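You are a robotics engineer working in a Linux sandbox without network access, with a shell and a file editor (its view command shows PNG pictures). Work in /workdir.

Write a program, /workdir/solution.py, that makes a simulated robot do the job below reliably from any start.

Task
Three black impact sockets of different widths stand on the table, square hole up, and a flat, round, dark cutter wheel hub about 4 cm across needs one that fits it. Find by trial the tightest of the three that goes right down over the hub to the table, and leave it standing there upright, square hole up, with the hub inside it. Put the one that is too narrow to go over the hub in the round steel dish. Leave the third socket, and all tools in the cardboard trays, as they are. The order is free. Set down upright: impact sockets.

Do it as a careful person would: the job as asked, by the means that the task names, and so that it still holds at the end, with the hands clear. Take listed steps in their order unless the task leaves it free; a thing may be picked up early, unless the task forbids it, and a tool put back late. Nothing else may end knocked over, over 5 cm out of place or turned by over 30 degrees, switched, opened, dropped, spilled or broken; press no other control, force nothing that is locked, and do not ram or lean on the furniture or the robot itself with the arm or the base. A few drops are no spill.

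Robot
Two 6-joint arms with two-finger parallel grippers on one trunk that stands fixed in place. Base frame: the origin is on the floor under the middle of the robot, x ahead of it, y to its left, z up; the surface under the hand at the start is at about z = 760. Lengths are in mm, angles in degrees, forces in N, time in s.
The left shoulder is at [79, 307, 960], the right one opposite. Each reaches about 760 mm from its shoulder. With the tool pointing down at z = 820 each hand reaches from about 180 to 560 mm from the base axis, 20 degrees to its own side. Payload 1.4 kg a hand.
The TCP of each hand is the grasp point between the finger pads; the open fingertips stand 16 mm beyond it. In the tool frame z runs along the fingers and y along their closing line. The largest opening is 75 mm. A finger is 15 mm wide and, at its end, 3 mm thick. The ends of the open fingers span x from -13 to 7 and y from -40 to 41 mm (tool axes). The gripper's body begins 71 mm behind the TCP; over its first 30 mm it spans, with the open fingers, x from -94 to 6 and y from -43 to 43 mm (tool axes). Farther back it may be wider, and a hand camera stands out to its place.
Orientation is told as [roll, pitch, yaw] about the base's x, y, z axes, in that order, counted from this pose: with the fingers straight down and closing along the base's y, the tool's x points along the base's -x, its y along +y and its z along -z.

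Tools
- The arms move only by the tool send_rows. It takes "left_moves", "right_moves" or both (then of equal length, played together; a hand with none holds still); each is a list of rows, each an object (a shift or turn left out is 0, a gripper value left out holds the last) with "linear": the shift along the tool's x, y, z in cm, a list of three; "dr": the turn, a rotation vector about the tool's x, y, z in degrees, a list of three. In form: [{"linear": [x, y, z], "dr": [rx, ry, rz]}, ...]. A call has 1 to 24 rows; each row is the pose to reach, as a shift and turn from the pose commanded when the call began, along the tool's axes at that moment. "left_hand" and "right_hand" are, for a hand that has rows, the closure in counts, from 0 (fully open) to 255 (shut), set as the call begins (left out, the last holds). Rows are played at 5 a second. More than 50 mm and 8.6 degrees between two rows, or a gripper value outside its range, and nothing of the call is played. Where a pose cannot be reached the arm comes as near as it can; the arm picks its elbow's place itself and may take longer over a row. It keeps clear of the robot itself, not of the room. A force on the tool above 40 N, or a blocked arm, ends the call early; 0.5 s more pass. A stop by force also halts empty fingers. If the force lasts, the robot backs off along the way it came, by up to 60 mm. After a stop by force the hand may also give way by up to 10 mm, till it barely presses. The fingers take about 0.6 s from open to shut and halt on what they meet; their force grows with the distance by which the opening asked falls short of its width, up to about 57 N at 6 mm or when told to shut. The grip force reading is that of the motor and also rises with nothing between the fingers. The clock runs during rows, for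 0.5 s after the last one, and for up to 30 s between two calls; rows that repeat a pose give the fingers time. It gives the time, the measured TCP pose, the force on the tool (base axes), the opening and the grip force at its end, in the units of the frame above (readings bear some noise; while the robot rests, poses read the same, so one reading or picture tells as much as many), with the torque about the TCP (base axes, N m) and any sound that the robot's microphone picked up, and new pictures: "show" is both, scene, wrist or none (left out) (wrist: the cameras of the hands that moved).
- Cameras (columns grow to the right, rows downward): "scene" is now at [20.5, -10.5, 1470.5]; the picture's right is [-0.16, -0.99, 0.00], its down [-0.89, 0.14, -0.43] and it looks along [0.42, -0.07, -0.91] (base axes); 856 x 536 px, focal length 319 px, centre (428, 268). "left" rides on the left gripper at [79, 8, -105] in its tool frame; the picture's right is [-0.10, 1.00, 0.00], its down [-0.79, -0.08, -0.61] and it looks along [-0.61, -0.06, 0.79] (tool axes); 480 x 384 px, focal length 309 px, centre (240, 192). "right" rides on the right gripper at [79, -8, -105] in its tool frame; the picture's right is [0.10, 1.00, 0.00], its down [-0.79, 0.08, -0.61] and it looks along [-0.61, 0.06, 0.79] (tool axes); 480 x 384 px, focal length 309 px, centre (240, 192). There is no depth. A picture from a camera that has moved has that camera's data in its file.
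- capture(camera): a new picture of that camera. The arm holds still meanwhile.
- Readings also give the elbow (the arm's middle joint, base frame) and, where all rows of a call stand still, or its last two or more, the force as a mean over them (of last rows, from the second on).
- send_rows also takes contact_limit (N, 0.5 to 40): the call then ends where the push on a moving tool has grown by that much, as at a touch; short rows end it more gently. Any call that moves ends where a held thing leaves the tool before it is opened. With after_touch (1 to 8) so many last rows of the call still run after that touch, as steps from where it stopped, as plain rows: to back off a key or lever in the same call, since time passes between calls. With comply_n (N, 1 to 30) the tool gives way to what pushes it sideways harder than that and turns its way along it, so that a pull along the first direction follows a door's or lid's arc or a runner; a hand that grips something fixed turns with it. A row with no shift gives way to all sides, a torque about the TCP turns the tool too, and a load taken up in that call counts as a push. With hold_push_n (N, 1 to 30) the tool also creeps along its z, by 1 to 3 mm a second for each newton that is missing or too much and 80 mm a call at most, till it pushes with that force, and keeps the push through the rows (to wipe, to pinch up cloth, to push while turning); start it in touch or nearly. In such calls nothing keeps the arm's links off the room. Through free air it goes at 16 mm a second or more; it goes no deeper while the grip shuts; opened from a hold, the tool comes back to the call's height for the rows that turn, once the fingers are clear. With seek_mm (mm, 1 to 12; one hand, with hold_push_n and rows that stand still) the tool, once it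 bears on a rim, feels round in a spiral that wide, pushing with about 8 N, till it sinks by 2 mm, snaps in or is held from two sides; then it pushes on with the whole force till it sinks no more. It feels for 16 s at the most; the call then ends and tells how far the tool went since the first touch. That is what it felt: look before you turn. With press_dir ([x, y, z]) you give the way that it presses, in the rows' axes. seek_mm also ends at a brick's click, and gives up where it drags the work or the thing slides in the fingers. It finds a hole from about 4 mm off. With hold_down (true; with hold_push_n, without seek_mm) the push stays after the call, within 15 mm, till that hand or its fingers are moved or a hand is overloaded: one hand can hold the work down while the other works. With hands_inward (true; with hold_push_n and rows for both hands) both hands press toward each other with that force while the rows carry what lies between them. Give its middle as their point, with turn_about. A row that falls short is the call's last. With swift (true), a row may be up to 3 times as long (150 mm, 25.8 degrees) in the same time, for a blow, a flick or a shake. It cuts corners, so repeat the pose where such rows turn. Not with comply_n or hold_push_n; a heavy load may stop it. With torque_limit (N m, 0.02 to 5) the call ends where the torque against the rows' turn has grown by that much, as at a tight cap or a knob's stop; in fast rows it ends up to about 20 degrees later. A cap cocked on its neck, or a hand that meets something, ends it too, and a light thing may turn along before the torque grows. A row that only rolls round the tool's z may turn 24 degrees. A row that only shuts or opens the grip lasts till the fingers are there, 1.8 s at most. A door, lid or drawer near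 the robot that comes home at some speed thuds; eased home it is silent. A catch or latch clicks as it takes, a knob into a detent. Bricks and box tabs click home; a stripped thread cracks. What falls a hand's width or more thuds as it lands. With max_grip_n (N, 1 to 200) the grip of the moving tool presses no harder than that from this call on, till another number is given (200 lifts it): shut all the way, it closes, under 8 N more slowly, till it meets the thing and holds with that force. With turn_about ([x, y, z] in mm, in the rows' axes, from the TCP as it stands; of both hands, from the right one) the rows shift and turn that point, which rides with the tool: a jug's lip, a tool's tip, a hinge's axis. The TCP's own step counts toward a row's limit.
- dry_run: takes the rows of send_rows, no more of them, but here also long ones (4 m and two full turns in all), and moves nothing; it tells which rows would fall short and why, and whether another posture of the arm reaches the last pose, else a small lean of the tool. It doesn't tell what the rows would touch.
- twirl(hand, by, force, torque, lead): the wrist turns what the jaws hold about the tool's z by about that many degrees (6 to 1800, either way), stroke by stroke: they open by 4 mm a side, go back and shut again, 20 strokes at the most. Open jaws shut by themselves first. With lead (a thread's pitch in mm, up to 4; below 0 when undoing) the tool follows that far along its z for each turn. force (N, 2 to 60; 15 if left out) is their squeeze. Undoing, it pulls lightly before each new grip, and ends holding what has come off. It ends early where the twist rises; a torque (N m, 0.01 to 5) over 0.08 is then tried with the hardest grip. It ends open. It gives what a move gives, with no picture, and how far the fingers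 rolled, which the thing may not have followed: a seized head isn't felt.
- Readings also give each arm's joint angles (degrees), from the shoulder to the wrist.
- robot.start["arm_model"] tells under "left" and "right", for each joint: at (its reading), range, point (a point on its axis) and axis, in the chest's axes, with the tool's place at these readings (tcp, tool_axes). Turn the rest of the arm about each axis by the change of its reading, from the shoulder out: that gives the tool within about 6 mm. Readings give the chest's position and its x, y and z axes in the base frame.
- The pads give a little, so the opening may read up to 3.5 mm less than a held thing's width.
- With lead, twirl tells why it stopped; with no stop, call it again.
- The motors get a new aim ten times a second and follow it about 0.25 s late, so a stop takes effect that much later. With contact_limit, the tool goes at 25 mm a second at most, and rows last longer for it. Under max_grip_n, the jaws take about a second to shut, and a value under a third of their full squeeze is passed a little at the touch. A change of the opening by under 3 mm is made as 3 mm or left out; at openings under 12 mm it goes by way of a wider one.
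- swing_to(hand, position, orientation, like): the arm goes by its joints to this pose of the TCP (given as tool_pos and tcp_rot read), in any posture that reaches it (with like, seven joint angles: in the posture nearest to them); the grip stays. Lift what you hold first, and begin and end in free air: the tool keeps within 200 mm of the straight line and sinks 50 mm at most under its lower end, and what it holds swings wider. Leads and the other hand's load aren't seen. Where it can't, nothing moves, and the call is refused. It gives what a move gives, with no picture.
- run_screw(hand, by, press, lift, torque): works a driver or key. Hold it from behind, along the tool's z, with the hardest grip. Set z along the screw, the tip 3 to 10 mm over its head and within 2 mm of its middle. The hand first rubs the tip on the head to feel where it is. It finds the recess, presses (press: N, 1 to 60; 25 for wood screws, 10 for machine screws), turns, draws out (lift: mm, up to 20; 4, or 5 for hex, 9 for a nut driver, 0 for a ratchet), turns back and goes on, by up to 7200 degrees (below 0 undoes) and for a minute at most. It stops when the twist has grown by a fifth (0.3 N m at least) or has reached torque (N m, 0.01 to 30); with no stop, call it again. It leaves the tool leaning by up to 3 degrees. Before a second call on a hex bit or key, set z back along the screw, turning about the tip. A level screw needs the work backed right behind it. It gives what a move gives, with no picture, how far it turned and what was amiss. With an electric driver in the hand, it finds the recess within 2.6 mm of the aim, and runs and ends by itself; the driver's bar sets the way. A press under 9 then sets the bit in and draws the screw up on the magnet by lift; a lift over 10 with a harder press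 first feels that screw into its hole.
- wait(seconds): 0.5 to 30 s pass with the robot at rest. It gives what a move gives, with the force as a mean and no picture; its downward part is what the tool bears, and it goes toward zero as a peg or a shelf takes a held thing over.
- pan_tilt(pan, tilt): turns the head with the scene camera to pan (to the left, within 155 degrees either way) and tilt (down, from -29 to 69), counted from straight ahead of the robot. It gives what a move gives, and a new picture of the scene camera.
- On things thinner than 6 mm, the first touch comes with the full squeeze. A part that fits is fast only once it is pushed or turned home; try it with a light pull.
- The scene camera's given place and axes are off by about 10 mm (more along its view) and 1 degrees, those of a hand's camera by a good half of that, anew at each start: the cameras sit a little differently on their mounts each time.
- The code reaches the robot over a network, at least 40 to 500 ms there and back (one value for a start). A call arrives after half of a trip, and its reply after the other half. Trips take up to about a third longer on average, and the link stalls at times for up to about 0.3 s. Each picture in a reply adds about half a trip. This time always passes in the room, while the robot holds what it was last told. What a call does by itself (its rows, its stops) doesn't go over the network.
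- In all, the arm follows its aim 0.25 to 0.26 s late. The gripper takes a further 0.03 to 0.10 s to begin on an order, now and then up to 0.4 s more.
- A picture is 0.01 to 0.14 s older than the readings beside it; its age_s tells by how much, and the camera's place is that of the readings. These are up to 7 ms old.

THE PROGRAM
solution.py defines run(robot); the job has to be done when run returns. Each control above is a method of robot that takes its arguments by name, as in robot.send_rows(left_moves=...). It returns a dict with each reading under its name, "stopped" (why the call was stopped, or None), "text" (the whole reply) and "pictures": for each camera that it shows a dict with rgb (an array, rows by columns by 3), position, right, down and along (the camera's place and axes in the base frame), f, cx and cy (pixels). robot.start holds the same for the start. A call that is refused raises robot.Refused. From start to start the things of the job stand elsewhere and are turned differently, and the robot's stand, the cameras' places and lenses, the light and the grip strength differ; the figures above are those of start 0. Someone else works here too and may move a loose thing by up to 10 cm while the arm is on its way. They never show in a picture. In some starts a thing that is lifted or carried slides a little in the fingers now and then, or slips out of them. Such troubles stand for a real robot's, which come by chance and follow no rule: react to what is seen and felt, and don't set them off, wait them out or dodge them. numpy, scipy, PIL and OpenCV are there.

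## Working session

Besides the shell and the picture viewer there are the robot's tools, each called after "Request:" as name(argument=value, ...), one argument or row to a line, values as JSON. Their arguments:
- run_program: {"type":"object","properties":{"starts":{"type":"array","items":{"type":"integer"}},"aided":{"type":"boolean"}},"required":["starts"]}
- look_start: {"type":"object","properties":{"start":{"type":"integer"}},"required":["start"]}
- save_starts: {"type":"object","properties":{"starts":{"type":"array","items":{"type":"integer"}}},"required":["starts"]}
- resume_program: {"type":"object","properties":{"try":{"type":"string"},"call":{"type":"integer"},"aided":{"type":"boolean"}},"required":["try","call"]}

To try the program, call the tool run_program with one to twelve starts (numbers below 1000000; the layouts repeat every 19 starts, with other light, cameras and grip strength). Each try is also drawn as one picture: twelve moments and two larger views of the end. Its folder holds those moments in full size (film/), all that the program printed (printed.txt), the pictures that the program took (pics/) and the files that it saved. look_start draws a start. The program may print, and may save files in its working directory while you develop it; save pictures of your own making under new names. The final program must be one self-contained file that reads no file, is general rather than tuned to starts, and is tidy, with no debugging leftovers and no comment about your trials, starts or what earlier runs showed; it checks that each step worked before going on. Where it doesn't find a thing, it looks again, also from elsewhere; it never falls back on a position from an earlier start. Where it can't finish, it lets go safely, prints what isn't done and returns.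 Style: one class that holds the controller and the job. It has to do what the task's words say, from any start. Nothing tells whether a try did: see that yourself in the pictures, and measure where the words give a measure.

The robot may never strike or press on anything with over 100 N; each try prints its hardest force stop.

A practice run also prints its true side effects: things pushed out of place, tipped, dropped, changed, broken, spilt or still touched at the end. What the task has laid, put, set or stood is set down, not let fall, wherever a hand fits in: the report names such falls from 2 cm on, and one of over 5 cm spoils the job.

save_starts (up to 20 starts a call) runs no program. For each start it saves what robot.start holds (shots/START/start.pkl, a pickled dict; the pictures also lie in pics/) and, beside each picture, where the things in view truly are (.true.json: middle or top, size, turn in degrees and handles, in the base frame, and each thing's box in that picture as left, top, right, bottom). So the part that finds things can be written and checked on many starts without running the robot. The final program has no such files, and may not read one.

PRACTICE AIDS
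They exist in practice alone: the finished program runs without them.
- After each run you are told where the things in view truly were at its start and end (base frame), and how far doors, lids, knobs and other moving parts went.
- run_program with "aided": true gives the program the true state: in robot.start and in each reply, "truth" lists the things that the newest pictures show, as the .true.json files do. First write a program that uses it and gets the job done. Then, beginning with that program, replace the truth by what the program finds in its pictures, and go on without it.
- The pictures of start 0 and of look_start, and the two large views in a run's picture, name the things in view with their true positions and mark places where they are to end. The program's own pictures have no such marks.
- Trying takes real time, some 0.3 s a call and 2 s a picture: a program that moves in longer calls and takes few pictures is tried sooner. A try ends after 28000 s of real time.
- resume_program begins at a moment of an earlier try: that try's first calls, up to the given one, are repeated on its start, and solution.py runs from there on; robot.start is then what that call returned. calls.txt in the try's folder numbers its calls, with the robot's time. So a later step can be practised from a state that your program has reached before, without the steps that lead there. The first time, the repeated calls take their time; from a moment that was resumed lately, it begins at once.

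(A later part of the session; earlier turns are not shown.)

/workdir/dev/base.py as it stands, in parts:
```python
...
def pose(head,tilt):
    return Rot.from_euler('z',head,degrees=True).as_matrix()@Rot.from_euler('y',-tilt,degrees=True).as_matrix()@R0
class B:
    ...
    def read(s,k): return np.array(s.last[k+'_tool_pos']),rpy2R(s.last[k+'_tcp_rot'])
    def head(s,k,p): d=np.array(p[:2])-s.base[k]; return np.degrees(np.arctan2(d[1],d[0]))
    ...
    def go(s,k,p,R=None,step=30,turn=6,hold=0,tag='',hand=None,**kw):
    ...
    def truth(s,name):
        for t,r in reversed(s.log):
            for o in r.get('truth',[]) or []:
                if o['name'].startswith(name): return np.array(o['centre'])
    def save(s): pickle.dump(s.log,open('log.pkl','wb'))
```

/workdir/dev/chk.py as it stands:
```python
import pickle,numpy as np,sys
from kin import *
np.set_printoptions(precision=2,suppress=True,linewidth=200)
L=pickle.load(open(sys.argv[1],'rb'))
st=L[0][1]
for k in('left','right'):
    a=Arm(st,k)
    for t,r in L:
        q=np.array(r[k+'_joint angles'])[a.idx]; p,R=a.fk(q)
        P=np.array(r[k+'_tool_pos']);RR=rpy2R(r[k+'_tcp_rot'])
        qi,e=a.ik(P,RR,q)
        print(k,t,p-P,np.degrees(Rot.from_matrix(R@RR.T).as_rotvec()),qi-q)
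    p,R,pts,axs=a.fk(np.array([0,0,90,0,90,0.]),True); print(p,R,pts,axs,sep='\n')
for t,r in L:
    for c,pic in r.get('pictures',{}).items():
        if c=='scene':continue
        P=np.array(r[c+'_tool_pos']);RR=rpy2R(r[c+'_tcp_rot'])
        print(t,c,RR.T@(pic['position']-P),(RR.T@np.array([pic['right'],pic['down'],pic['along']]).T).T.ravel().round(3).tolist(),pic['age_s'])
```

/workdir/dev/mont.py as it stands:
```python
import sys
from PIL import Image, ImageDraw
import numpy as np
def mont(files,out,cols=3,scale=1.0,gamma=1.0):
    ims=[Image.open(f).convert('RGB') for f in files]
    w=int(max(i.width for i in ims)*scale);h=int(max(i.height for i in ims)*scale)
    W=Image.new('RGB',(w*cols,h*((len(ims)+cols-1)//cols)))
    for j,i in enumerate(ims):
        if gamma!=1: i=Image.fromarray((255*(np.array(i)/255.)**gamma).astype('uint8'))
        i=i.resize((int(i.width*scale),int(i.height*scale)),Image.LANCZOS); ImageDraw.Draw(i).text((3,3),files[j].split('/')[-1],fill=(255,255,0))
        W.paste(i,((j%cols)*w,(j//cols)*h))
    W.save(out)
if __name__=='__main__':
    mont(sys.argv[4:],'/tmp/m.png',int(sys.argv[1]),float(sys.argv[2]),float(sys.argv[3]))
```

```bash
cd /workdir/dev; python3 - <<'EOF'
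import pickle
L=pickle.load(open('../runs/002_start0/log.pkl','rb'))
for t,r in L:
    if t=='rg': print({k:v for k,v in r.items() if k not in('pictures','truth')})
EOF
sed -i 's/^L=pickle.load(open(sys.argv\[1\],.rb.))/L=[x for x in pickle.load(open(sys.argv[1],"rb")) if "left_tool_pos" in x[1] and "left_joint angles" in x[1]]/' chk.py; python3 chk.py ../runs/002_start0/log.pkl
```

```text
{'stopped': None, 'text': 'taken', 'taken': ''}
left start [0.03 0.21 0.42] [-0.05 -0.1   0.  ] [ 0.09  0.05  0.06 -0.03  0.09  0.08]
left a [0.07 0.29 0.06] [-0.02  0.01  0.04] [ 0.05  0.02 -0.02  0.    0.02 -0.01]
left b [0.17 0.07 0.15] [ 0.01 -0.01 -0.02] [ 0.02 -0.01  0.04 -0.03  0.    0.04]
left c [0.4  0.24 0.35] [-0.04 -0.1   0.08] [ 0.04  0.06 -0.04  0.09 -0.03 -0.03]
left r [0.74 0.06 0.78] [-0.04 -0.1   0.08] [ 0.04  0.02  0.12 -0.04 -0.03 -0.03]
left d [-0.05 -0.45  0.35] [ 0.01 -0.01 -0.12] [-0.05  0.01  0.07 -0.08  0.02  0.07]
left grip [0.19 0.3  0.07] [-0. -0.  0.] [ 0.04  0.01  0.01 -0.01  0.02  0.04]
left lift [ 0.04  0.04 -0.25] [-0. -0.  0.] [ 0.01 -0.03 -0.02  0.05  0.    0.  ]
left show [ 0.31 -0.15 -0.11] [0.03 0.07 0.06] [-0.01 -0.09  0.11 -0.07 -0.05 -0.05]
left r2 [ 0.16  0.14 -0.4 ] [-0.01  0.1  -0.03] [ 0.06 -0.1   0.06 -0.05  0.11  0.01]
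left show [0.38 0.42 0.28] [-0.02 -0.06  0.14] [ 0.04  0.04 -0.03  0.05 -0.11 -0.  ]
[ 565.23  300.07 1240.09]
[[ 0. -0.  1.]
 [-0.  1.  0.]
 [-1. -0.  0.]]
[[  60.    300.    919.1 ]
 [  79.96  300.    960.  ]
 [  80.02  299.96 1223.98]
 [ 324.93  299.98 1284.02]
 [ 398.99  300.03 1323.62]
 [ 434.23  300.04 1284.05]]
[[ 0.  0. -1.]
 [ 0.  1.  0.]
 [ 0.  1.  0.]
 [ 0.  1.  0.]
 [-0.  0.  1.]
 [-1. -0. -0.]]
right start [ 0.32 -0.04  0.19] [ 0.04 -0.07 -0.1 ] [ 0.04  0.02  0.04  0.03  0.02 -0.05]
right a [0.12 0.26 0.09] [ 0.04 -0.07  0.  ] [-0.03  0.04 -0.01  0.06  0.02 -0.03]
right b [0.22 0.06 0.09] [ 0.04 -0.07  0.  ] [0.01 0.03 0.   0.05 0.02 0.01]
right c [0.22 0.06 0.09] [ 0.04 -0.07  0.  ] [0.01 0.03 0.   0.05 0.02 0.01]
right r [0.09 0.15 0.37] [0.01 0.01 0.01] [-0.03  0.06  0.08 -0.14 -0.   -0.02]
right d [0.19 0.25 0.47] [ 0.03 -0.1   0.03] [-0.04  0.07  0.01  0.03  0.   -0.02]
right grip [-0.31  0.16 -0.01] [ 0.02 -0.    0.03] [-0.03  0.07 -0.06  0.    0.01 -0.02]
right lift [-0.21  0.26  0.09] [ 0.02 -0.    0.03] [-0.06  0.06 -0.03 -0.02 -0.01 -0.04]
right show [-0.11  0.26  0.19] [ 0.02 -0.    0.03] [-0.05  0.06  0.01 -0.05 -0.01 -0.03]
right r2 [ 0.13 -0.45 -0.18] [-0.04  0.05  0.02] [ 0.11  0.02  0.   -0.09  0.12  0.03]
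right show [ 0.26 -0.57  0.21] [ 0.01 -0.03  0.02] [ 0.14  0.04 -0.02  0.02  0.16  0.03]
[ 565.33 -300.04 1240.06]
[[-0. -0.  1.]
 [-0.  1.  0.]
 [-1. -0. -0.]]
[[  60.   -300.    919.1 ]
 [  79.96 -299.97  960.  ]
 [  79.99 -299.93 1224.03]
 [ 324.96 -299.95 1284.02]
 [ 398.97 -299.95 1323.51]
 [ 434.26 -300.02 1284.07]]
[[ 0.  0.  1.]
 [ 0.  1.  0.]
 [ 0.  1. -0.]
 [ 0.  1. -0.]
 [ 0. -0. -1.]
 [ 1.  0. -0.]]
start right [  77.9    -7.59 -104.47] [0.096, 0.995, -0.0, -0.787, 0.076, -0.612, -0.609, 0.059, 0.791] 0.051
start left [  77.81    8.24 -105.15] [-0.099, 0.995, 0.0, -0.787, -0.078, -0.612, -0.609, -0.061, 0.791] 0.046
a left [  77.67    8.78 -104.56] [-0.098, 0.995, 0.001, -0.787, -0.077, -0.612, -0.609, -0.06, 0.791] 0.042
b left [  77.85    9.12 -104.19] [-0.099, 0.995, 0.001, -0.788, -0.078, -0.611, -0.608, -0.061, 0.792] 0.023
c left [  77.94    8.94 -104.24] [-0.098, 0.995, -0.0, -0.787, -0.077, -0.612, -0.609, -0.06, 0.791] 0.033
r right [  78.54   -8.42 -104.14] [0.096, 0.995, -0.0, -0.788, 0.076, -0.611, -0.608, 0.059, 0.792] 0.043
d left [  77.64    8.62 -104.56] [-0.099, 0.995, 0.001, -0.788, -0.078, -0.611, -0.608, -0.061, 0.792] 0.03
grip left [  78.01    8.99 -104.39] [-0.098, 0.995, 0.001, -0.788, -0.077, -0.611, -0.608, -0.061, 0.791] 0.023
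lift left [  77.82    8.55 -104.46] [-0.098, 0.995, 0.0, -0.787, -0.077, -0.611, -0.608, -0.06, 0.791] 0.024
show left [  78.46    9.39 -104.24] [-0.097, 0.995, 0.001, -0.788, -0.076, -0.611, -0.608, -0.06, 0.792] 0.029
r2 right [  79.24   -8.81 -103.55] [0.096, 0.995, 0.0, -0.787, 0.076, -0.612, -0.609, 0.059, 0.791] 0.027
show left [  78.77    9.15 -104.3 ] [-0.097, 0.995, -0.0, -0.787, -0.077, -0.612, -0.609, -0.059, 0.791] 0.047
```

```bash
cd /workdir/dev; cat > id1.py <<'EOF'
import pickle,numpy as np,sys
from kin import *
np.set_printoptions(precision=2,suppress=True,linewidth=200)
L=pickle.load(open('../runs/002_start0/log.pkl','rb'))
a=Arm(L[0][1],'left')
sh=[r for t,r in L if t=='show']
for r,R in zip(sh,[pose(-60,70),pose(-60,95)]):
    q=np.array(r['left_joint angles'])[a.idx]
    qc,e=a.ik(np.array([420,20,1000.]),R,q)
    p,RR,pts,axs=a.fk(q,True)
    tau=np.array([np.cross(p+[0,0,-8]-pts[i],[0,0,-1.])@axs[i] for i in range(6)])/1000
    print(q-qc,e,tau,tau*7.5/np.radians(q-qc))
EOF
python3 id1.py
cat >> base.py <<'EOF'

from scipy.optimize import least_squares
class Arm:
    def __init__(s,start,side):
        m=start['arm_model'][side]; s.m=m
        s.idx=[0,1,3,4,5,6]
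        s.c=np.array(start['chest position'])
        s.at=np.array(m['at'])[s.idx]; s.rng=np.array(m['range'])[s.idx]
        s.pt=np.array(m['point'])[s.idx]+s.c; s.ax=np.array(m['axis'])[s.idx]
        s.ax/=np.linalg.norm(s.ax,axis=1)[:,None]
        s.p0=np.array(m['tcp'])+s.c; s.R0=Rot.from_matrix(np.array(m['tool_axes']).T).as_matrix()
    def fk(s,q,all=False):
        R=np.eye(3);t=np.zeros(3);pts=[];axs=[]
        for i in range(6):
            pts.append(R@s.pt[i]+t);axs.append(R@s.ax[i])
            Ri=Rot.from_rotvec(s.ax[i]*np.radians(q[i]-s.at[i])).as_matrix()
            t=t+R@(s.pt[i]-Ri@s.pt[i]);R=R@Ri
        if all: return R@s.p0+t,R@s.R0,np.array(pts),np.array(axs)
        return R@s.p0+t,R@s.R0
    def ik(s,p,R,q0=None):
        def f(q):
            a,B=s.fk(q); return np.r_[a-p,200*Rot.from_matrix(B@R.T).as_rotvec()]
        r=least_squares(f,s.at if q0 is None else np.clip(q0,s.rng[:,0]+.01,s.rng[:,1]-.01),bounds=(s.rng[:,0],s.rng[:,1]))
        return r.x,np.linalg.norm(r.fun)
    def lever(s,q):
        p,R,pts,axs=s.fk(q,True)
        return np.array([np.cross(p-pts[i],[0,0,-1.])@axs[i] for i in range(6)])/1000
EOF
```

```text
[0.1  3.15 0.94 7.81 2.41 0.09] 5.399262362218639e-13 [ 0.    0.41  0.39  0.16  0.04 -0.  ] [  0.    55.85 176.06   8.84   6.87 -17.73]
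[ 0.26  1.49  1.14 10.3   1.11 -0.58] 1.3372340129423803e-11 [ 0.    0.42  0.35  0.21  0.01 -0.  ] [  0.   119.72 133.62   8.58   4.27   3.68]
```

```bash
cd /workdir/dev; cat > e2.py <<'EOF'
def run(robot):
    b=B(robot); rec=[]
    try:
        c=b.truth('large'); hub=b.truth('cutter')
        k='left'; A=Arm(robot.start,k); T=48
        h=b.head(k,c); R=pose(h,T); z=R[:,2]
        g=np.array([c[0],c[1],800.])
        KP=np.array([80,80,120,10,10,10.])
        def jgo(q,tag,n=1,hold=0,**kw):
            p,R=A.fk(q); r=b.go(k,p,R,tag=tag,hold=hold,**kw)
            P,RR=b.read(k); rec.append((tag,np.array(q),A.ik(P,RR,q)[0],r)); return r
        def sweep(q0,tag):
            amp=np.array([1.2,1.2,1.2,3,3,3])
            for f in list(np.arange(0,1.01,.125))+list(np.arange(.875,-1.01,-.125))+list(np.arange(-.875,.01,.125)):
                jgo(q0+amp*f,tag)
        b.go(k,g-z*40+[0,0,110],R,tag='a',show='wrist')
        q0=A.ik(g-z*40+[0,0,110],R)[0]
        sweep(q0,'free')
        b.go(k,g-z*80,R,tag='b',show='wrist')
        b.go(k,g-z*50,R,tag='c',show='wrist')
        b.go(k,g,R,step=10,tag='d',show='wrist')
        b.go(k,g,R,hand=255,hold=5,tag='grip',show='both')
        def ff(p,R,W=8):
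            q=A.ik(p,R,q0)[0]; return q-np.degrees(A.lever(q)*W/KP)
        jgo(ff(g,R),'ff',step=10,turn=2,show='wrist')
        jgo(ff(g+[0,0,60],R),'up',step=10,turn=2,show='wrist')
        R=pose(b.head(k,hub),T); t=np.array([hub[0],hub[1],860.])
        q1=ff(t,R)
        jgo(q1,'over',step=15,turn=2,show='both')
        sweep(q1,'load')
        for i in range(3): jgo(q1,'hold',hold=20)
        for dz in (50,40,30,24):
            jgo(ff(t+[0,0,dz-60],R),'down',step=5,turn=2,show='wrist')
    finally:
        b.save(); pickle.dump(rec,open('rec.pkl','wb'))
EOF
cat base.py e2.py > ../solution.py
```

```text
(no output)
```

Request:
run_program(
  starts=[0,2],
  aided=true,
)

```text
start 0: the program ran to its end; ended at 94 s after 81 calls; force stops 0; side effects: none; picture: runs/003_start0/film.png
truly, at the start (base frame, mm): large impact socket middle [490.0, 70.0, 788.0], turned -90.0 degrees; cutter wheel hub middle [450.0, -50.0, 767.0], turned -90.0 degrees; loose impact socket middle [510.0, -150.0, 788.0], turned -90.0 degrees; dish top [460.0, -300.0, 774.0], turned -90.0 degrees; giant impact socket middle [450.0, 220.0, 802.0], turned -90.0 degrees; steel parts dish middle [460.0, -300.0, 781.0], turned -90.0 degrees; coin middle [580.0, -240.0, 761.0], turned -90.0 degrees; lot ticket middle [630.0, -330.0, 760.0], turned -90.0 degrees; steel bench block middle [620.0, 250.0, 771.0], turned -90.0 degrees; flat screwdriver middle [695.0, 590.0, 776.0], turned 0.0 degrees; chrome socket middle [700.0, 390.0, 780.0], turned -90.0 degrees
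truly, at the end (base frame, mm): cutter wheel hub middle [450.0, -50.0, 767.0], turned -90.0 degrees; loose impact socket middle [510.0, -150.0, 788.0], turned -90.0 degrees; dish top [460.0, -300.0, 774.0], turned -90.0 degrees; giant impact socket middle [450.0, 220.0, 802.0], turned -90.0 degrees; coin middle [580.0, -240.0, 761.0], turned -90.0 degrees; steel parts dish middle [460.0, -300.0, 781.0], turned -90.0 degrees; microfibre cloth middle [712.0, -82.0, 763.0], its own corners [[598.0, 36.0, 763.0], [593.0, -189.0, 763.0], [819.0, -195.0, 763.0], [824.0, 29.0, 764.0]], 100% lying open; lot ticket middle [630.0, -330.0, 760.0], turned -90.0 degrees; wire brush middle [700.0, 120.0, 780.0], turned 0.0 degrees; steel bench block middle [620.0, 250.0, 771.0], turned -90.0 degrees; rubber stamp middle [810.0, -280.0, 799.0], turned -90.0 degrees; machinist riser block middle [730.0, 250.0, 771.0], turned -90.0 degrees; pliers handle middle [879.0, 51.0, 764.0], turned to 1.2 degrees (shut 0.0, open 32.0)
truly, parts that move: pliers handle turns from 0 (shut) to 32 (open) degrees: 1.2 at the start, 1.2 to 1.2 on the way, 1.2 at the end
.3 -0.2] F [0.9, -0.6, -0.2] T [0.03, 0.02, -0.03] w 0.0 42.0 q [41.0, 28.3, 0.0, 101.1, -12.3, 87.6, -2.2] None
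load t 70.0 pos [482.4 -75.1 932.3] err [-0.5 -0.1 -2. ] rot err [ 0.2  0.1 -0.3] F [-1.4, 1.1, -1.3] T [-0.04, -0.11, -0.01] w 0.0 41.7 q [41.1, 28.4, 0.0, 101.2, -11.9, 87.8, -2.1] None
load t 70.9 pos [482.  -74.7 931.3] err [ 0.8 -0.3  0.8] rot err [-0.1 -0.3 -0.6] F [3.9, -1.7, -0.1] T [0.0, -0.03, -0.04] w 0.0 41.6 q [41.1, 28.3, 0.0, 101.3, -11.7, 87.9, -1.9] None
load t 71.8 pos [479.9 -72.3 926.9] err [0.5 1.4 0.2] rot err [ 0.2 -0.1 -0.2] F [0.9, 0.8, -0.5] T [0.01, -0.05, -0.1] w 0.0 41.5 q [41.3, 28.3, 0.0, 101.4, -10.8, 88.6, -1.5] None
load t 72.6 pos [479.3 -72.3 925.9] err [1.7 0.7 2.9] rot err [-0.1 -0.5 -0.4] F [3.2, -0.8, 0.1] T [0.01, 0.03, -0.08] w 0.0 42.5 q [41.4, 28.4, 0.0, 101.5, -10.8, 88.8, -1.2] None
load t 73.5 pos [476.7 -71.4 922.9] err [0.9 0.9 3.6] rot err [-0.2 -0.4 -0.3] F [-2.2, 3.3, 0.7] T [-0.04, -0.07, -0.05] w 0.0 42.0 q [41.6, 28.4, 0.0, 101.7, -10.2, 89.3, -0.7] None
load t 74.3 pos [476.  -71.7 922.4] err [ 2.  -0.2  6.8] rot err [-0.5 -0.7 -0.3] F [1.8, -0.6, 0.4] T [-0.05, 0.0, -0.01] w 0.0 42.1 q [41.7, 28.4, 0.0, 101.7, -10.1, 89.5, -0.4] None
hold t 79.2 pos [475.7 -71.7 922.1] err [ 1.7 -0.2  6.5] rot err [-0.5 -0.7 -0.3] F [2.1, -0.9, 0.4] T [0.0, -0.02, -0.06] w 0.0 42.0 q [41.7, 28.4, 0.0, 101.7, -10.0, 89.5, -0.4] None
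hold t 84.1 pos [475.5 -71.5 921.8] err [1.5 0.  6.2] rot err [-0.4 -0.6 -0.4] F [1.8, -0.8, -0.5] T [-0.05, -0.01, -0.06] w 0.0 41.8 q [41.7, 28.4, 0.0, 101.8, -10.0, 89.5, -0.4] None
hold t 88.9 pos [475.2 -71.4 921.6] err [1.2 0.1 6. ] rot err [-0.4 -0.6 -0.4] F [1.1, -0.9, 0.4] T [-0.06, -0.04, -0.03] w 0.0 42.0 q [41.7, 28.4, 0.0, 101.8, -10.0, 89.5, -0.4] None
down t 90.2 pos [474.6 -71.4 914.7] err [0.2 0.5 9.3] rot err [-0.3 -0.5 -0.4] F [-2.5, 3.4, 2.0] T [0.02, 0.03, -0.07] w 0.0 41.7 q [41.8, 29.0, 0.0, 102.3, -11.0, 89.6, -0.4] None
down t 91.5 pos [475.1 -71.8 904.5] err [0.3 0.5 9.3] rot err [-0.3 -0.5 -0.4] F [-1.3, 1.0, 2.3] T [0.03, 0.06, -0.05] w 0.0 42.0 q [41.8, 30.2, 0.0, 103.2, -13.0, 89.6, -0.4] None
down t 93.0 pos [475.7 -72.6 894.4] err [0.4 0.1 9.4] rot err [-0.4 -0.5 -0.4] F [0.2, 0.3, 1.9] T [0.02, 0.05, -0.06] w 0.0 42.1 q [41.8, 31.5, 0.0, 103.7, -14.8, 89.6, -0.4] None
down t 94.1 pos [476.2 -72.  887.8] err [0.7 0.9 9. ] rot err [-0.3 -0.5 -0.3] F [0.4, -1.3, 2.7] T [0.06, 0.11, 0.01] w 0.0 41.9 q [41.7, 32.2, 0.0, 104.2, -16.1, 89.6, -0.4] None

start 2: the program ran to its end; ended at 87 s after 81 calls; force stops 0; side effects: socket large is still touched; picture: runs/003_start2/film.png
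truly, at the start (base frame, mm): large impact socket middle [690.0, 170.0, 788.0], turned -90.0 degrees; cutter wheel hub middle [650.0, 50.0, 767.0], turned -90.0 degrees; loose impact socket middle [710.0, -50.0, 788.0], turned -90.0 degrees; dish top [660.0, -200.0, 774.0], turned -90.0 degrees; giant impact socket middle [650.0, 320.0, 802.0], turned -90.0 degrees; steel parts dish middle [660.0, -200.0, 781.0], turned -90.0 degrees
truly, at the end (base frame, mm): large impact socket middle [639.0, 63.0, 801.0], turned -101.0 degrees; loose impact socket middle [710.0, -50.0, 788.0], turned -90.0 degrees; dish top [660.0, -200.0, 774.0], turned -90.0 degrees; giant impact socket middle [650.0, 320.0, 802.0], turned -90.0 degrees; coin middle [780.0, -140.0, 761.0], turned -90.0 degrees; steel parts dish middle [660.0, -200.0, 781.0], turned -90.0 degrees; microfibre cloth middle [912.0, 18.0, 763.0], its own corners [[798.0, 136.0, 763.0], [793.0, -89.0, 763.0], [1019.0, -95.0, 763.0], [1024.0, 129.0, 764.0]], 100% lying open; wire brush middle [900.0, 220.0, 780.0], turned 0.0 degrees; steel bench block middle [820.0, 350.0, 771.0], turned -90.0 degrees; lot ticket middle [830.0, -230.0, 760.0], turned -90.0 degrees; machinist riser block middle [930.0, 350.0, 771.0], turned -90.0 degrees; rubber stamp middle [1010.0, -180.0, 799.0], turned -90.0 degrees
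truly, parts that move: pliers handle turns from 0 (shut) to 32 (open) degrees: 1.2 at the start, 1.2 to 1.2 on the way, 1.2 at the end
.9, 20.1, 88.4, -2.2] None
load t 63.9 pos [633.6  61.3 822.6] err [ -53.5   21.7 -128.7] rot err [ 8.4 19.7  0.1] F [-10.9, 4.0, -6.3] T [-0.05, -0.18, -0.03] w 57.9 59.0 q [22.3, 60.0, 0.0, 57.7, 20.4, 88.5, -2.0] None
load t 64.7 pos [633.2  60.7 822.5] err [ -52.2   21.5 -124.6] rot err [ 8.1 19.1 -0.1] F [-8.8, 3.4, -4.8] T [-0.02, -0.14, -0.04] w 57.9 58.8 q [22.4, 60.1, 0.0, 57.7, 20.4, 88.6, -1.7] None
load t 65.4 pos [632.6  59.3 822.8] err [ -51.1   20.4 -120.1] rot err [ 7.8 18.4 -0.1] F [4.3, -1.9, -4.4] T [0.01, -0.03, -0.11] w 57.9 59.2 q [22.6, 60.0, 0.0, 57.7, 20.5, 89.0, -1.2] None
load t 66.2 pos [632.9  59.4 822.2] err [ -49.    20.8 -116.6] rot err [ 7.6 17.8 -0.5] F [-2.5, 1.5, -4.2] T [0.01, 0.0, -0.07] w 57.9 59.3 q [22.6, 60.1, 0.0, 57.7, 20.3, 89.0, -1.2] None
load t 67.0 pos [633.2  59.9 821.9] err [ -46.9   21.6 -112.8] rot err [ 7.3 17.2 -0.1] F [-7.4, 3.2, -3.0] T [0.01, -0.13, -0.05] w 57.9 58.8 q [22.6, 60.1, 0.0, 57.7, 20.2, 89.5, -0.6] None
load t 67.7 pos [632.5  58.2 821.7] err [ -45.8   20.2 -108.9] rot err [ 7.  16.5 -0.1] F [0.3, 0.7, -0.8] T [-0.01, 0.01, -0.13] w 57.9 58.8 q [22.9, 60.1, 0.0, 57.8, 20.1, 89.9, -0.2] None
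hold t 72.5 pos [632.6  58.2 822.2] err [ -45.7   20.2 -108.4] rot err [ 7.  16.4 -0.1] F [2.4, 0.0, -1.4] T [0.0, -0.02, -0.12] w 57.9 59.6 q [22.9, 60.1, 0.0, 57.8, 20.0, 89.9, -0.2] None
hold t 77.3 pos [632.7  58.  822.2] err [ -45.6   20.  -108.4] rot err [ 7.  16.4 -0.1] F [1.7, -0.2, -2.1] T [-0.05, -0.03, -0.07] w 57.9 59.0 q [22.9, 60.1, 0.0, 57.8, 20.0, 90.0, -0.2] None
hold t 82.0 pos [632.7  57.9 822.2] err [ -45.6   19.9 -108.4] rot err [ 7.1 16.3  0. ] F [1.1, 0.4, -2.7] T [-0.02, -0.04, -0.06] w 57.9 58.8 q [22.9, 60.1, 0.0, 57.8, 20.0, 90.0, -0.2] None
down t 83.2 pos [635.   56.9 821.9] err [-44.   19.2 -98.7] rot err [ 6.6 15.4  0. ] F [6.9, -2.4, -0.1] T [0.0, 0.13, -0.05] w 57.9 59.4 q [22.9, 60.0, 0.0, 58.8, 18.2, 90.0, 0.0] None
down t 84.4 pos [637.1  55.6 820.1] err [-42.7  18.2 -90.4] rot err [ 6.  14.4  0.1] F [7.2, -1.9, 4.7] T [-0.01, 0.28, -0.11] w 57.9 59.7 q [23.0, 59.7, 0.0, 60.1, 15.9, 90.0, 0.1] None
down t 85.6 pos [639.   54.5 820. ] err [-41.5  17.4 -80.5] rot err [ 5.4 13.2  0. ] F [5.5, -1.9, 2.7] T [-0.03, 0.2, -0.05] w 57.9 58.8 q [22.9, 59.3, 0.0, 61.7, 13.3, 89.8, 0.2] None
down t 86.6 pos [639.4  53.9 819.7] err [-41.5  17.  -74.7] rot err [ 5.  12.8  0.1] F [2.4, -0.3, 3.1] T [-0.03, 0.19, -0.08] w 57.9 59.1 q [23.0, 59.2, 0.0, 62.3, 12.4, 89.8, 0.3] None
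```

```bash
cd /workdir/runs; for s in 0 2; do grep -v "^free\|^load" 003_start$s/printed.txt | cut -c1-250; done; grep "^load" 003_start2/printed.txt | cut -c1-250 | head -26; ls 003_start0/pics/*left.png; python3 ../dev/mont.py 4 0.9 0.7 $(ls 003_start0/pics/*left.png | sed -n 3,8p) $(ls 003_start2/pics/*left.png | sed -n 3,13p)
```

```text
a t 3.2 pos [461.8  86.7 935.1] err [-2.   2.7 -1.7] rot err [-0.3  0.5  0. ] F [-4.0, 2.8, -0.4] T [0.03, 0.07, -0.09] w 75.1 0.1 q [27.7, 11.2, 0.0, 113.4, 7.8, 89.4, 0.1] None
b t 33.1 pos [438.6  97.7 858.1] err [ 1.  -0.3  4.6] rot err [-0.2 -0.7 -0.2] F [-2.6, 1.9, 3.2] T [0.09, 0.11, 0.02] w 75.1 0.1 q [28.1, 14.8, 0.0, 130.0, -13.5, 89.9, -0.3] None
c t 34.2 pos [454.   89.8 835.3] err [-3.2  2.3  1.8] rot err [ 0.3  0.1 -0.1] F [-2.7, 1.8, 1.3] T [0.04, 0.07, -0.01] w 75.1 0.1 q [28.1, 21.7, 0.0, 126.4, -15.9, 90.0, -0.3] None
d t 35.9 pos [486.3  71.3 803.8] err [-3.7  1.3  3.8] rot err [ 0.2 -0.  -0.2] F [-1.4, 1.8, 2.8] T [0.06, 0.04, -0.05] w 75.1 0.0 q [28.2, 32.8, 0.0, 117.9, -18.5, 90.0, -0.3] None
grip t 38.2 pos [488.   70.4 805. ] err [-2.   0.4  5. ] rot err [ 0.1 -0.2 -0.2] F [-2.8, 1.8, 1.2] T [0.01, -0.01, -0.01] w 0.0 42.2 q [28.2, 32.9, 0.0, 117.6, -18.6, 90.0, -0.2] None
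ff t 40.5 pos [516.   55.9 840.8] err [-5.1  2.5 -9.1] rot err [ 0.8  1.3 -0.2] F [1.8, -0.6, -1.2] T [0.06, 0.1, -0.03] w 0.0 41.4 q [28.2, 31.7, 0.0, 116.5, -25.4, 90.0, -0.2] None
up t 42.6 pos [515.6  56.2 903.5] err [-2.8  1.4 -8. ] rot err [ 0.5  0.7 -0.2] F [-0.2, 0.4, -2.4] T [-0.05, -0.03, -0.02] w 0.0 41.8 q [28.1, 23.0, 0.0, 113.2, -14.1, 89.9, -0.2] None
over t 45.3 pos [475.3 -69.  923.6] err [1.3 2.5 8. ] rot err [-0.6 -0.4  0.4] F [0.0, -0.4, 2.6] T [0.07, 0.04, 0.08] w 0.0 42.4 q [41.6, 27.9, 0.0, 102.0, -9.7, 90.0, 0.2] None
hold t 79.2 pos [475.7 -71.7 922.1] err [ 1.7 -0.2  6.5] rot err [-0.5 -0.7 -0.3] F [2.1, -0.9, 0.4] T [0.0, -0.02, -0.06] w 0.0 42.0 q [41.7, 28.4, 0.0, 101.7, -10.0, 89.5, -0.4] None
hold t 84.1 pos [475.5 -71.5 921.8] err [1.5 0.  6.2] rot err [-0.4 -0.6 -0.4] F [1.8, -0.8, -0.5] T [-0.05, -0.01, -0.06] w 0.0 41.8 q [41.7, 28.4, 0.0, 101.8, -10.0, 89.5, -0.4] None
hold t 88.9 pos [475.2 -71.4 921.6] err [1.2 0.1 6. ] rot err [-0.4 -0.6 -0.4] F [1.1, -0.9, 0.4] T [-0.06, -0.04, -0.03] w 0.0 42.0 q [41.7, 28.4, 0.0, 101.8, -10.0, 89.5, -0.4] None
down t 90.2 pos [474.6 -71.4 914.7] err [0.2 0.5 9.3] rot err [-0.3 -0.5 -0.4] F [-2.5, 3.4, 2.0] T [0.02, 0.03, -0.07] w 0.0 41.7 q [41.8, 29.0, 0.0, 102.3, -11.0, 89.6, -0.4] None
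down t 91.5 pos [475.1 -71.8 904.5] err [0.3 0.5 9.3] rot err [-0.3 -0.5 -0.4] F [-1.3, 1.0, 2.3] T [0.03, 0.06, -0.05] w 0.0 42.0 q [41.8, 30.2, 0.0, 103.2, -13.0, 89.6, -0.4] None
down t 93.0 pos [475.7 -72.6 894.4] err [0.4 0.1 9.4] rot err [-0.4 -0.5 -0.4] F [0.2, 0.3, 1.9] T [0.02, 0.05, -0.06] w 0.0 42.1 q [41.8, 31.5, 0.0, 103.7, -14.8, 89.6, -0.4] None
down t 94.1 pos [476.2 -72.  887.8] err [0.7 0.9 9. ] rot err [-0.3 -0.5 -0.3] F [0.4, -1.3, 2.7] T [0.06, 0.11, 0.01] w 0.0 41.9 q [41.7, 32.2, 0.0, 104.2, -16.1, 89.6, -0.4] None
a t 3.2 pos [659.7 174.8 942.6] err [-1.2 -1.2  5.8] rot err [0.2 0.2 0.2] F [-10.3, 1.7, -1.5] T [0.02, 0.07, 0.07] w 75.0 0.0 q [11.9, 46.7, 0.0, 58.2, 27.4, 90.4, 0.2] None
b t 30.0 pos [632.5 182.3 844.1] err [ 0.7  0.3 -9.4] rot err [ 0.4  0.8 -0.2] F [7.7, -0.5, -1.9] T [0.04, 0.09, -0.03] w 75.0 0.0 q [11.6, 45.7, 0.0, 82.5, 4.7, 89.9, -0.4] None
c t 30.8 pos [657.2 177.4 841.4] err [ 3.6 -0.1  7.9] rot err [-0.  -1.1 -0.2] F [-9.5, 2.2, 1.2] T [0.0, -0.04, 0.02] w 75.0 0.1 q [11.6, 50.5, 0.0, 75.6, 4.8, 89.9, -0.4] None
d t 32.4 pos [693.1 170.7 805.4] err [3.1 0.7 5.4] rot err [ 0.  -0.9 -0.2] F [-11.5, 3.0, 0.9] T [-0.01, -0.08, -0.03] w 75.0 0.0 q [11.6, 63.2, 0.0, 59.7, 8.2, 89.9, -0.4] None
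grip t 34.8 pos [692.8 167.  806.3] err [ 2.8 -3.   6.3] rot err [-0.5 -0.6 -0.2] F [1.5, -0.3, 2.7] T [-0.12, 0.13, -0.06] w 57.6 59.3 q [11.8, 63.4, 0.0, 59.0, 8.9, 89.6, 0.3] None
ff t 37.0 pos [695.1 166.6 809.6] err [-29.5   3.7 -61. ] rot err [ 1.7  9.7 -0.2] F [2.5, -0.7, -4.8] T [-0.04, 0.12, -0.06] w 57.6 59.0 q [11.8, 62.8, 0.0, 60.2, 7.0, 89.8, 0.3] None
up t 39.0 pos [690.2 169.5 844.2] err [-29.8   5.7 -86.8] rot err [ 2.4 12.2  0.2] F [-1.6, -0.2, -10.4] T [-0.06, -0.2, 0.0] w 57.6 59.0 q [11.7, 60.3, 0.0, 55.2, 17.0, 90.2, 0.2] None
over t 41.4 pos [649.3  52.9 848.5] err [-29.   14.9 -82.1] rot err [ 4.8 11.4  0.5] F [11.6, -4.4, -8.5] T [0.03, 0.05, 0.04] w 57.6 59.0 q [22.8, 58.6, 0.0, 57.6, 16.4, 90.2, 0.2] None
hold t 72.5 pos [632.6  58.2 822.2] err [ -45.7   20.2 -108.4] rot err [ 7.  16.4 -0.1] F [2.4, 0.0, -1.4] T [0.0, -0.02, -0.12] w 57.9 59.6 q [22.9, 60.1, 0.0, 57.8, 20.0, 89.9, -0.2] None
hold t 77.3 pos [632.7  58.  822.2] err [ -45.6   20.  -108.4] rot err [ 7.  16.4 -0.1] F [1.7, -0.2, -2.1] T [-0.05, -0.03, -0.07] w 57.9 59.0 q [22.9, 60.1, 0.0, 57.8, 20.0, 90.0, -0.2] None
hold t 82.0 pos [632.7  57.9 822.2] err [ -45.6   19.9 -108.4] rot err [ 7.1 16.3  0. ] F [1.1, 0.4, -2.7] T [-0.02, -0.04, -0.06] w 57.9 58.8 q [22.9, 60.1, 0.0, 57.8, 20.0, 90.0, -0.2] None
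down t 83.2 pos [635.   56.9 821.9] err [-44.   19.2 -98.7] rot err [ 6.6 15.4  0. ] F [6.9, -2.4, -0.1] T [0.0, 0.13, -0.05] w 57.9 59.4 q [22.9, 60.0, 0.0, 58.8, 18.2, 90.0, 0.0] None
down t 84.4 pos [637.1  55.6 820.1] err [-42.7  18.2 -90.4] rot err [ 6.  14.4  0.1] F [7.2, -1.9, 4.7] T [-0.01, 0.28, -0.11] w 57.9 59.7 q [23.0, 59.7, 0.0, 60.1, 15.9, 90.0, 0.1] None
down t 85.6 pos [639.   54.5 820. ] err [-41.5  17.4 -80.5] rot err [ 5.4 13.2  0. ] F [5.5, -1.9, 2.7] T [-0.03, 0.2, -0.05] w 57.9 58.8 q [22.9, 59.3, 0.0, 61.7, 13.3, 89.8, 0.2] None
down t 86.6 pos [639.4  53.9 819.7] err [-41.5  17.  -74.7] rot err [ 5.  12.8  0.1] F [2.4, -0.3, 3.1] T [-0.03, 0.19, -0.08] w 57.9 59.1 q [23.0, 59.2, 0.0, 62.3, 12.4, 89.8, 0.3] None
load t 42.2 pos [649.1  52.7 848.4] err [-29.2  14.7 -82.2] rot err [ 4.8 11.5  0.5] F [9.7, -4.1, -8.3] T [-0.01, 0.03, 0.0] w 57.6 59.1 q [22.8, 58.6, 0.0, 57.6, 16.4, 90.2, 0.2] None
load t 43.0 pos [648.3  52.9 847.7] err [-28.2  15.1 -78.9] rot err [ 4.8 11.   0.2] F [7.6, -2.7, -8.7] T [-0.04, 0.03, 0.0] w 57.6 59.3 q [22.9, 58.6, 0.0, 57.6, 16.6, 90.5, 0.2] None
load t 43.8 pos [647.4  52.7 847. ] err [-27.2  15.2 -75.6] rot err [ 4.7 10.6  0.1] F [-3.2, 3.0, -8.7] T [-0.06, -0.12, -0.03] w 57.6 59.5 q [23.0, 58.6, 0.0, 57.6, 16.8, 90.7, 0.4] None
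load t 44.6 pos [646.1  52.3 846.4] err [-26.6  15.  -72.2] rot err [ 4.7 10.2  0.1] F [8.6, -2.9, -8.0] T [0.0, -0.01, -0.04] w 57.6 59.0 q [23.2, 58.6, 0.0, 57.6, 17.1, 91.3, 0.8] None
load t 45.4 pos [643.4  52.3 844. ] err [-27.3  15.2 -70.6] rot err [ 4.7 10.2 -0.2] F [-9.9, 4.9, -8.4] T [-0.07, -0.13, 0.01] w 57.6 58.4 q [23.3, 58.7, 0.0, 57.6, 17.8, 91.3, 1.0] None
load t 46.1 pos [642.   51.4 843.2] err [-26.7  14.4 -67.4] rot err [4.5 9.9 0.1] F [0.1, 0.5, -7.1] T [-0.02, -0.13, -0.05] w 57.6 59.1 q [23.5, 58.6, 0.0, 57.7, 18.0, 91.9, 1.7] None
load t 46.9 pos [640.5  50.7 841.1] err [-26.2  13.9 -65.6] rot err [ 4.4  9.4 -0.1] F [6.8, -2.6, -7.7] T [0.01, -0.05, 0.05] w 57.6 59.0 q [23.7, 58.7, 0.0, 57.9, 18.0, 92.2, 2.0] None
load t 47.7 pos [638.6  51.3 839.1] err [-26.1  14.6 -63.7] rot err [4.3 9.4 0.1] F [-5.0, 2.6, -7.7] T [-0.03, -0.18, 0.07] w 57.6 58.6 q [23.8, 58.7, 0.0, 58.1, 18.3, 92.5, 2.4] None
load t 48.4 pos [635.9  51.3 837.6] err [-26.8  14.7 -61.4] rot err [4.1 9.4 0. ] F [-2.1, 1.4, -7.2] T [0.01, -0.11, -0.01] w 57.6 59.3 q [23.9, 58.7, 0.0, 58.1, 19.0, 92.8, 2.9] None
load t 49.2 pos [636.4  51.3 837.8] err [-28.3  14.6 -65. ] rot err [4.3 9.9 0.3] F [-2.7, 2.3, -8.4] T [-0.02, -0.09, 0.05] w 57.6 58.9 q [23.9, 58.7, 0.0, 58.1, 18.8, 92.7, 2.7] None
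load t 50.0 pos [636.8  51.6 838.3] err [-29.9  14.8 -68.4] rot err [ 4.7 10.4  0.6] F [-7.2, 2.4, -7.9] T [-0.03, -0.08, 0.07] w 57.6 59.0 q [23.9, 58.7, 0.0, 58.1, 18.8, 92.7, 2.6] None
load t 50.7 pos [639.5  50.3 841.2] err [-29.2  13.3 -69.4] rot err [ 4.4 10.5  0.4] F [-2.0, -0.4, -8.3] T [0.03, -0.02, 0.07] w 57.6 58.9 q [23.7, 58.7, 0.0, 57.8, 18.3, 92.1, 2.3] None
load t 51.5 pos [640.3  50.6 841.6] err [-30.4  13.5 -73. ] rot err [ 4.7 10.8  0.6] F [-2.3, -0.2, -7.7] T [0.0, 0.0, 0.04] w 57.6 59.3 q [23.7, 58.6, 0.0, 57.8, 18.2, 92.1, 2.0] None
load t 52.3 pos [641.2  50.2 842.6] err [-31.5  12.9 -76. ] rot err [ 4.8 11.2  0.4] F [-1.5, -1.5, -8.6] T [0.02, 0.04, 0.06] w 57.6 58.2 q [23.5, 58.6, 0.0, 57.9, 17.9, 91.5, 1.6] None
load t 53.2 pos [644.4  49.  846.4] err [-30.2  11.5 -76.2] rot err [ 4.8 10.9  0.2] F [2.0, -1.3, -11.2] T [-0.08, -0.14, 0.09] w 57.6 59.0 q [23.5, 58.5, 0.0, 57.7, 17.1, 91.2, 1.0] None
load t 54.0 pos [644.9  49.9 846.1] err [-31.6  12.1 -80.5] rot err [ 4.9 11.5  0.4] F [-5.6, 1.6, -9.1] T [0.0, -0.01, 0.09] w 57.6 59.1 q [23.3, 58.6, 0.0, 57.6, 17.1, 90.9, 0.8] None
load t 54.9 pos [648.1  49.7 850.8] err [-30.2  11.7 -79.8] rot err [ 4.8 11.5  0.5] F [10.3, -5.5, -9.2] T [0.04, 0.07, 0.1] w 57.6 59.2 q [23.1, 58.5, 0.0, 57.1, 16.9, 90.4, 0.4] None
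load t 55.6 pos [649.2  49.4 852.4] err [-30.9  11.1 -82.3] rot err [ 5.  11.9  0.5] F [-6.6, 1.9, -9.4] T [0.01, 0.03, 0.13] w 57.6 59.1 q [23.1, 58.6, 0.0, 56.9, 16.9, 90.2, 0.1] None
load t 56.9 pos [629.6  58.2 822.6] err [ -52.3   19.6 -116.2] rot err [ 7.8 18.5  0.3] F [0.1, -0.1, -1.9] T [0.01, 0.04, 0.01] w 57.9 58.6 q [23.0, 59.9, 0.0, 57.5, 21.3, 89.8, -0.4] stopped in row 1 (left hand): the arm was blocked; the commanded 
load t 57.7 pos [630.5  58.1 822.7] err [ -53.2   19.2 -120.2] rot err [ 7.8 18.9  0.4] F [-6.1, 1.4, -3.3] T [0.07, 0.0, 0.08] w 57.9 59.2 q [22.9, 60.0, 0.0, 57.7, 20.9, 89.5, -0.6] None
load t 58.4 pos [631.2  58.7 823.4] err [ -54.2   19.5 -123.7] rot err [ 8.  19.3  0.4] F [5.9, -2.7, -4.8] T [0.05, 0.07, 0.07] w 57.9 58.9 q [22.7, 59.9, 0.0, 57.7, 20.7, 89.1, -1.0] None
load t 59.2 pos [631.3  58.8 823. ] err [ -55.8   19.2 -128.3] rot err [ 8.3 19.9  0.6] F [-6.7, 1.6, -5.1] T [0.02, -0.01, 0.09] w 57.9 58.6 q [22.7, 59.9, 0.0, 57.8, 20.6, 89.1, -1.3] None
load t 60.1 pos [632.9  59.2 823.7] err [ -55.9   19.2 -131.8] rot err [ 8.4 20.2  0.6] F [7.2, -3.3, -6.3] T [0.02, 0.07, 0.12] w 57.9 58.5 q [22.5, 59.9, 0.0, 57.9, 20.2, 88.7, -1.7] None
load t 60.8 pos [633.3  60.4 823.5] err [ -57.1   20.  -136.2] rot err [ 8.7 20.8  0.6] F [3.6, -2.6, -7.0] T [0.03, 0.05, 0.08] w 57.9 58.7 q [22.4, 59.9, 0.0, 57.9, 20.1, 88.4, -2.1] None
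load t 61.6 pos [634.1  62.2 823.5] err [ -57.9   21.4 -140.4] rot err [ 8.9 21.5  1.1] F [-10.6, 3.4, -7.8] T [-0.03, -0.05, 0.06] w 57.9 59.6 q [22.2, 59.9, 0.0, 57.9, 20.1, 88.3, -2.3] None
load t 62.4 pos [634.   62.1 823.3] err [ -56.4   21.7 -136.4] rot err [ 8.8 20.8  0.7] F [-5.8, 1.9, -6.2] T [0.04, -0.03, 0.1] w 57.9 59.1 q [22.2, 59.9, 0.0, 57.9, 20.1, 88.3, -2.3] None
003_start0/pics/000_left.png
003_start0/pics/001_left.png
003_start0/pics/041_left.png
003_start0/pics/042_left.png
003_start0/pics/043_left.png
003_start0/pics/044_left.png
003_start0/pics/045_left.png
003_start0/pics/046_left.png
003_start0/pics/047_left.png
003_start0/pics/091_left.png
003_start0/pics/092_left.png
003_start0/pics/093_left.png
003_start0/pics/094_left.png
```

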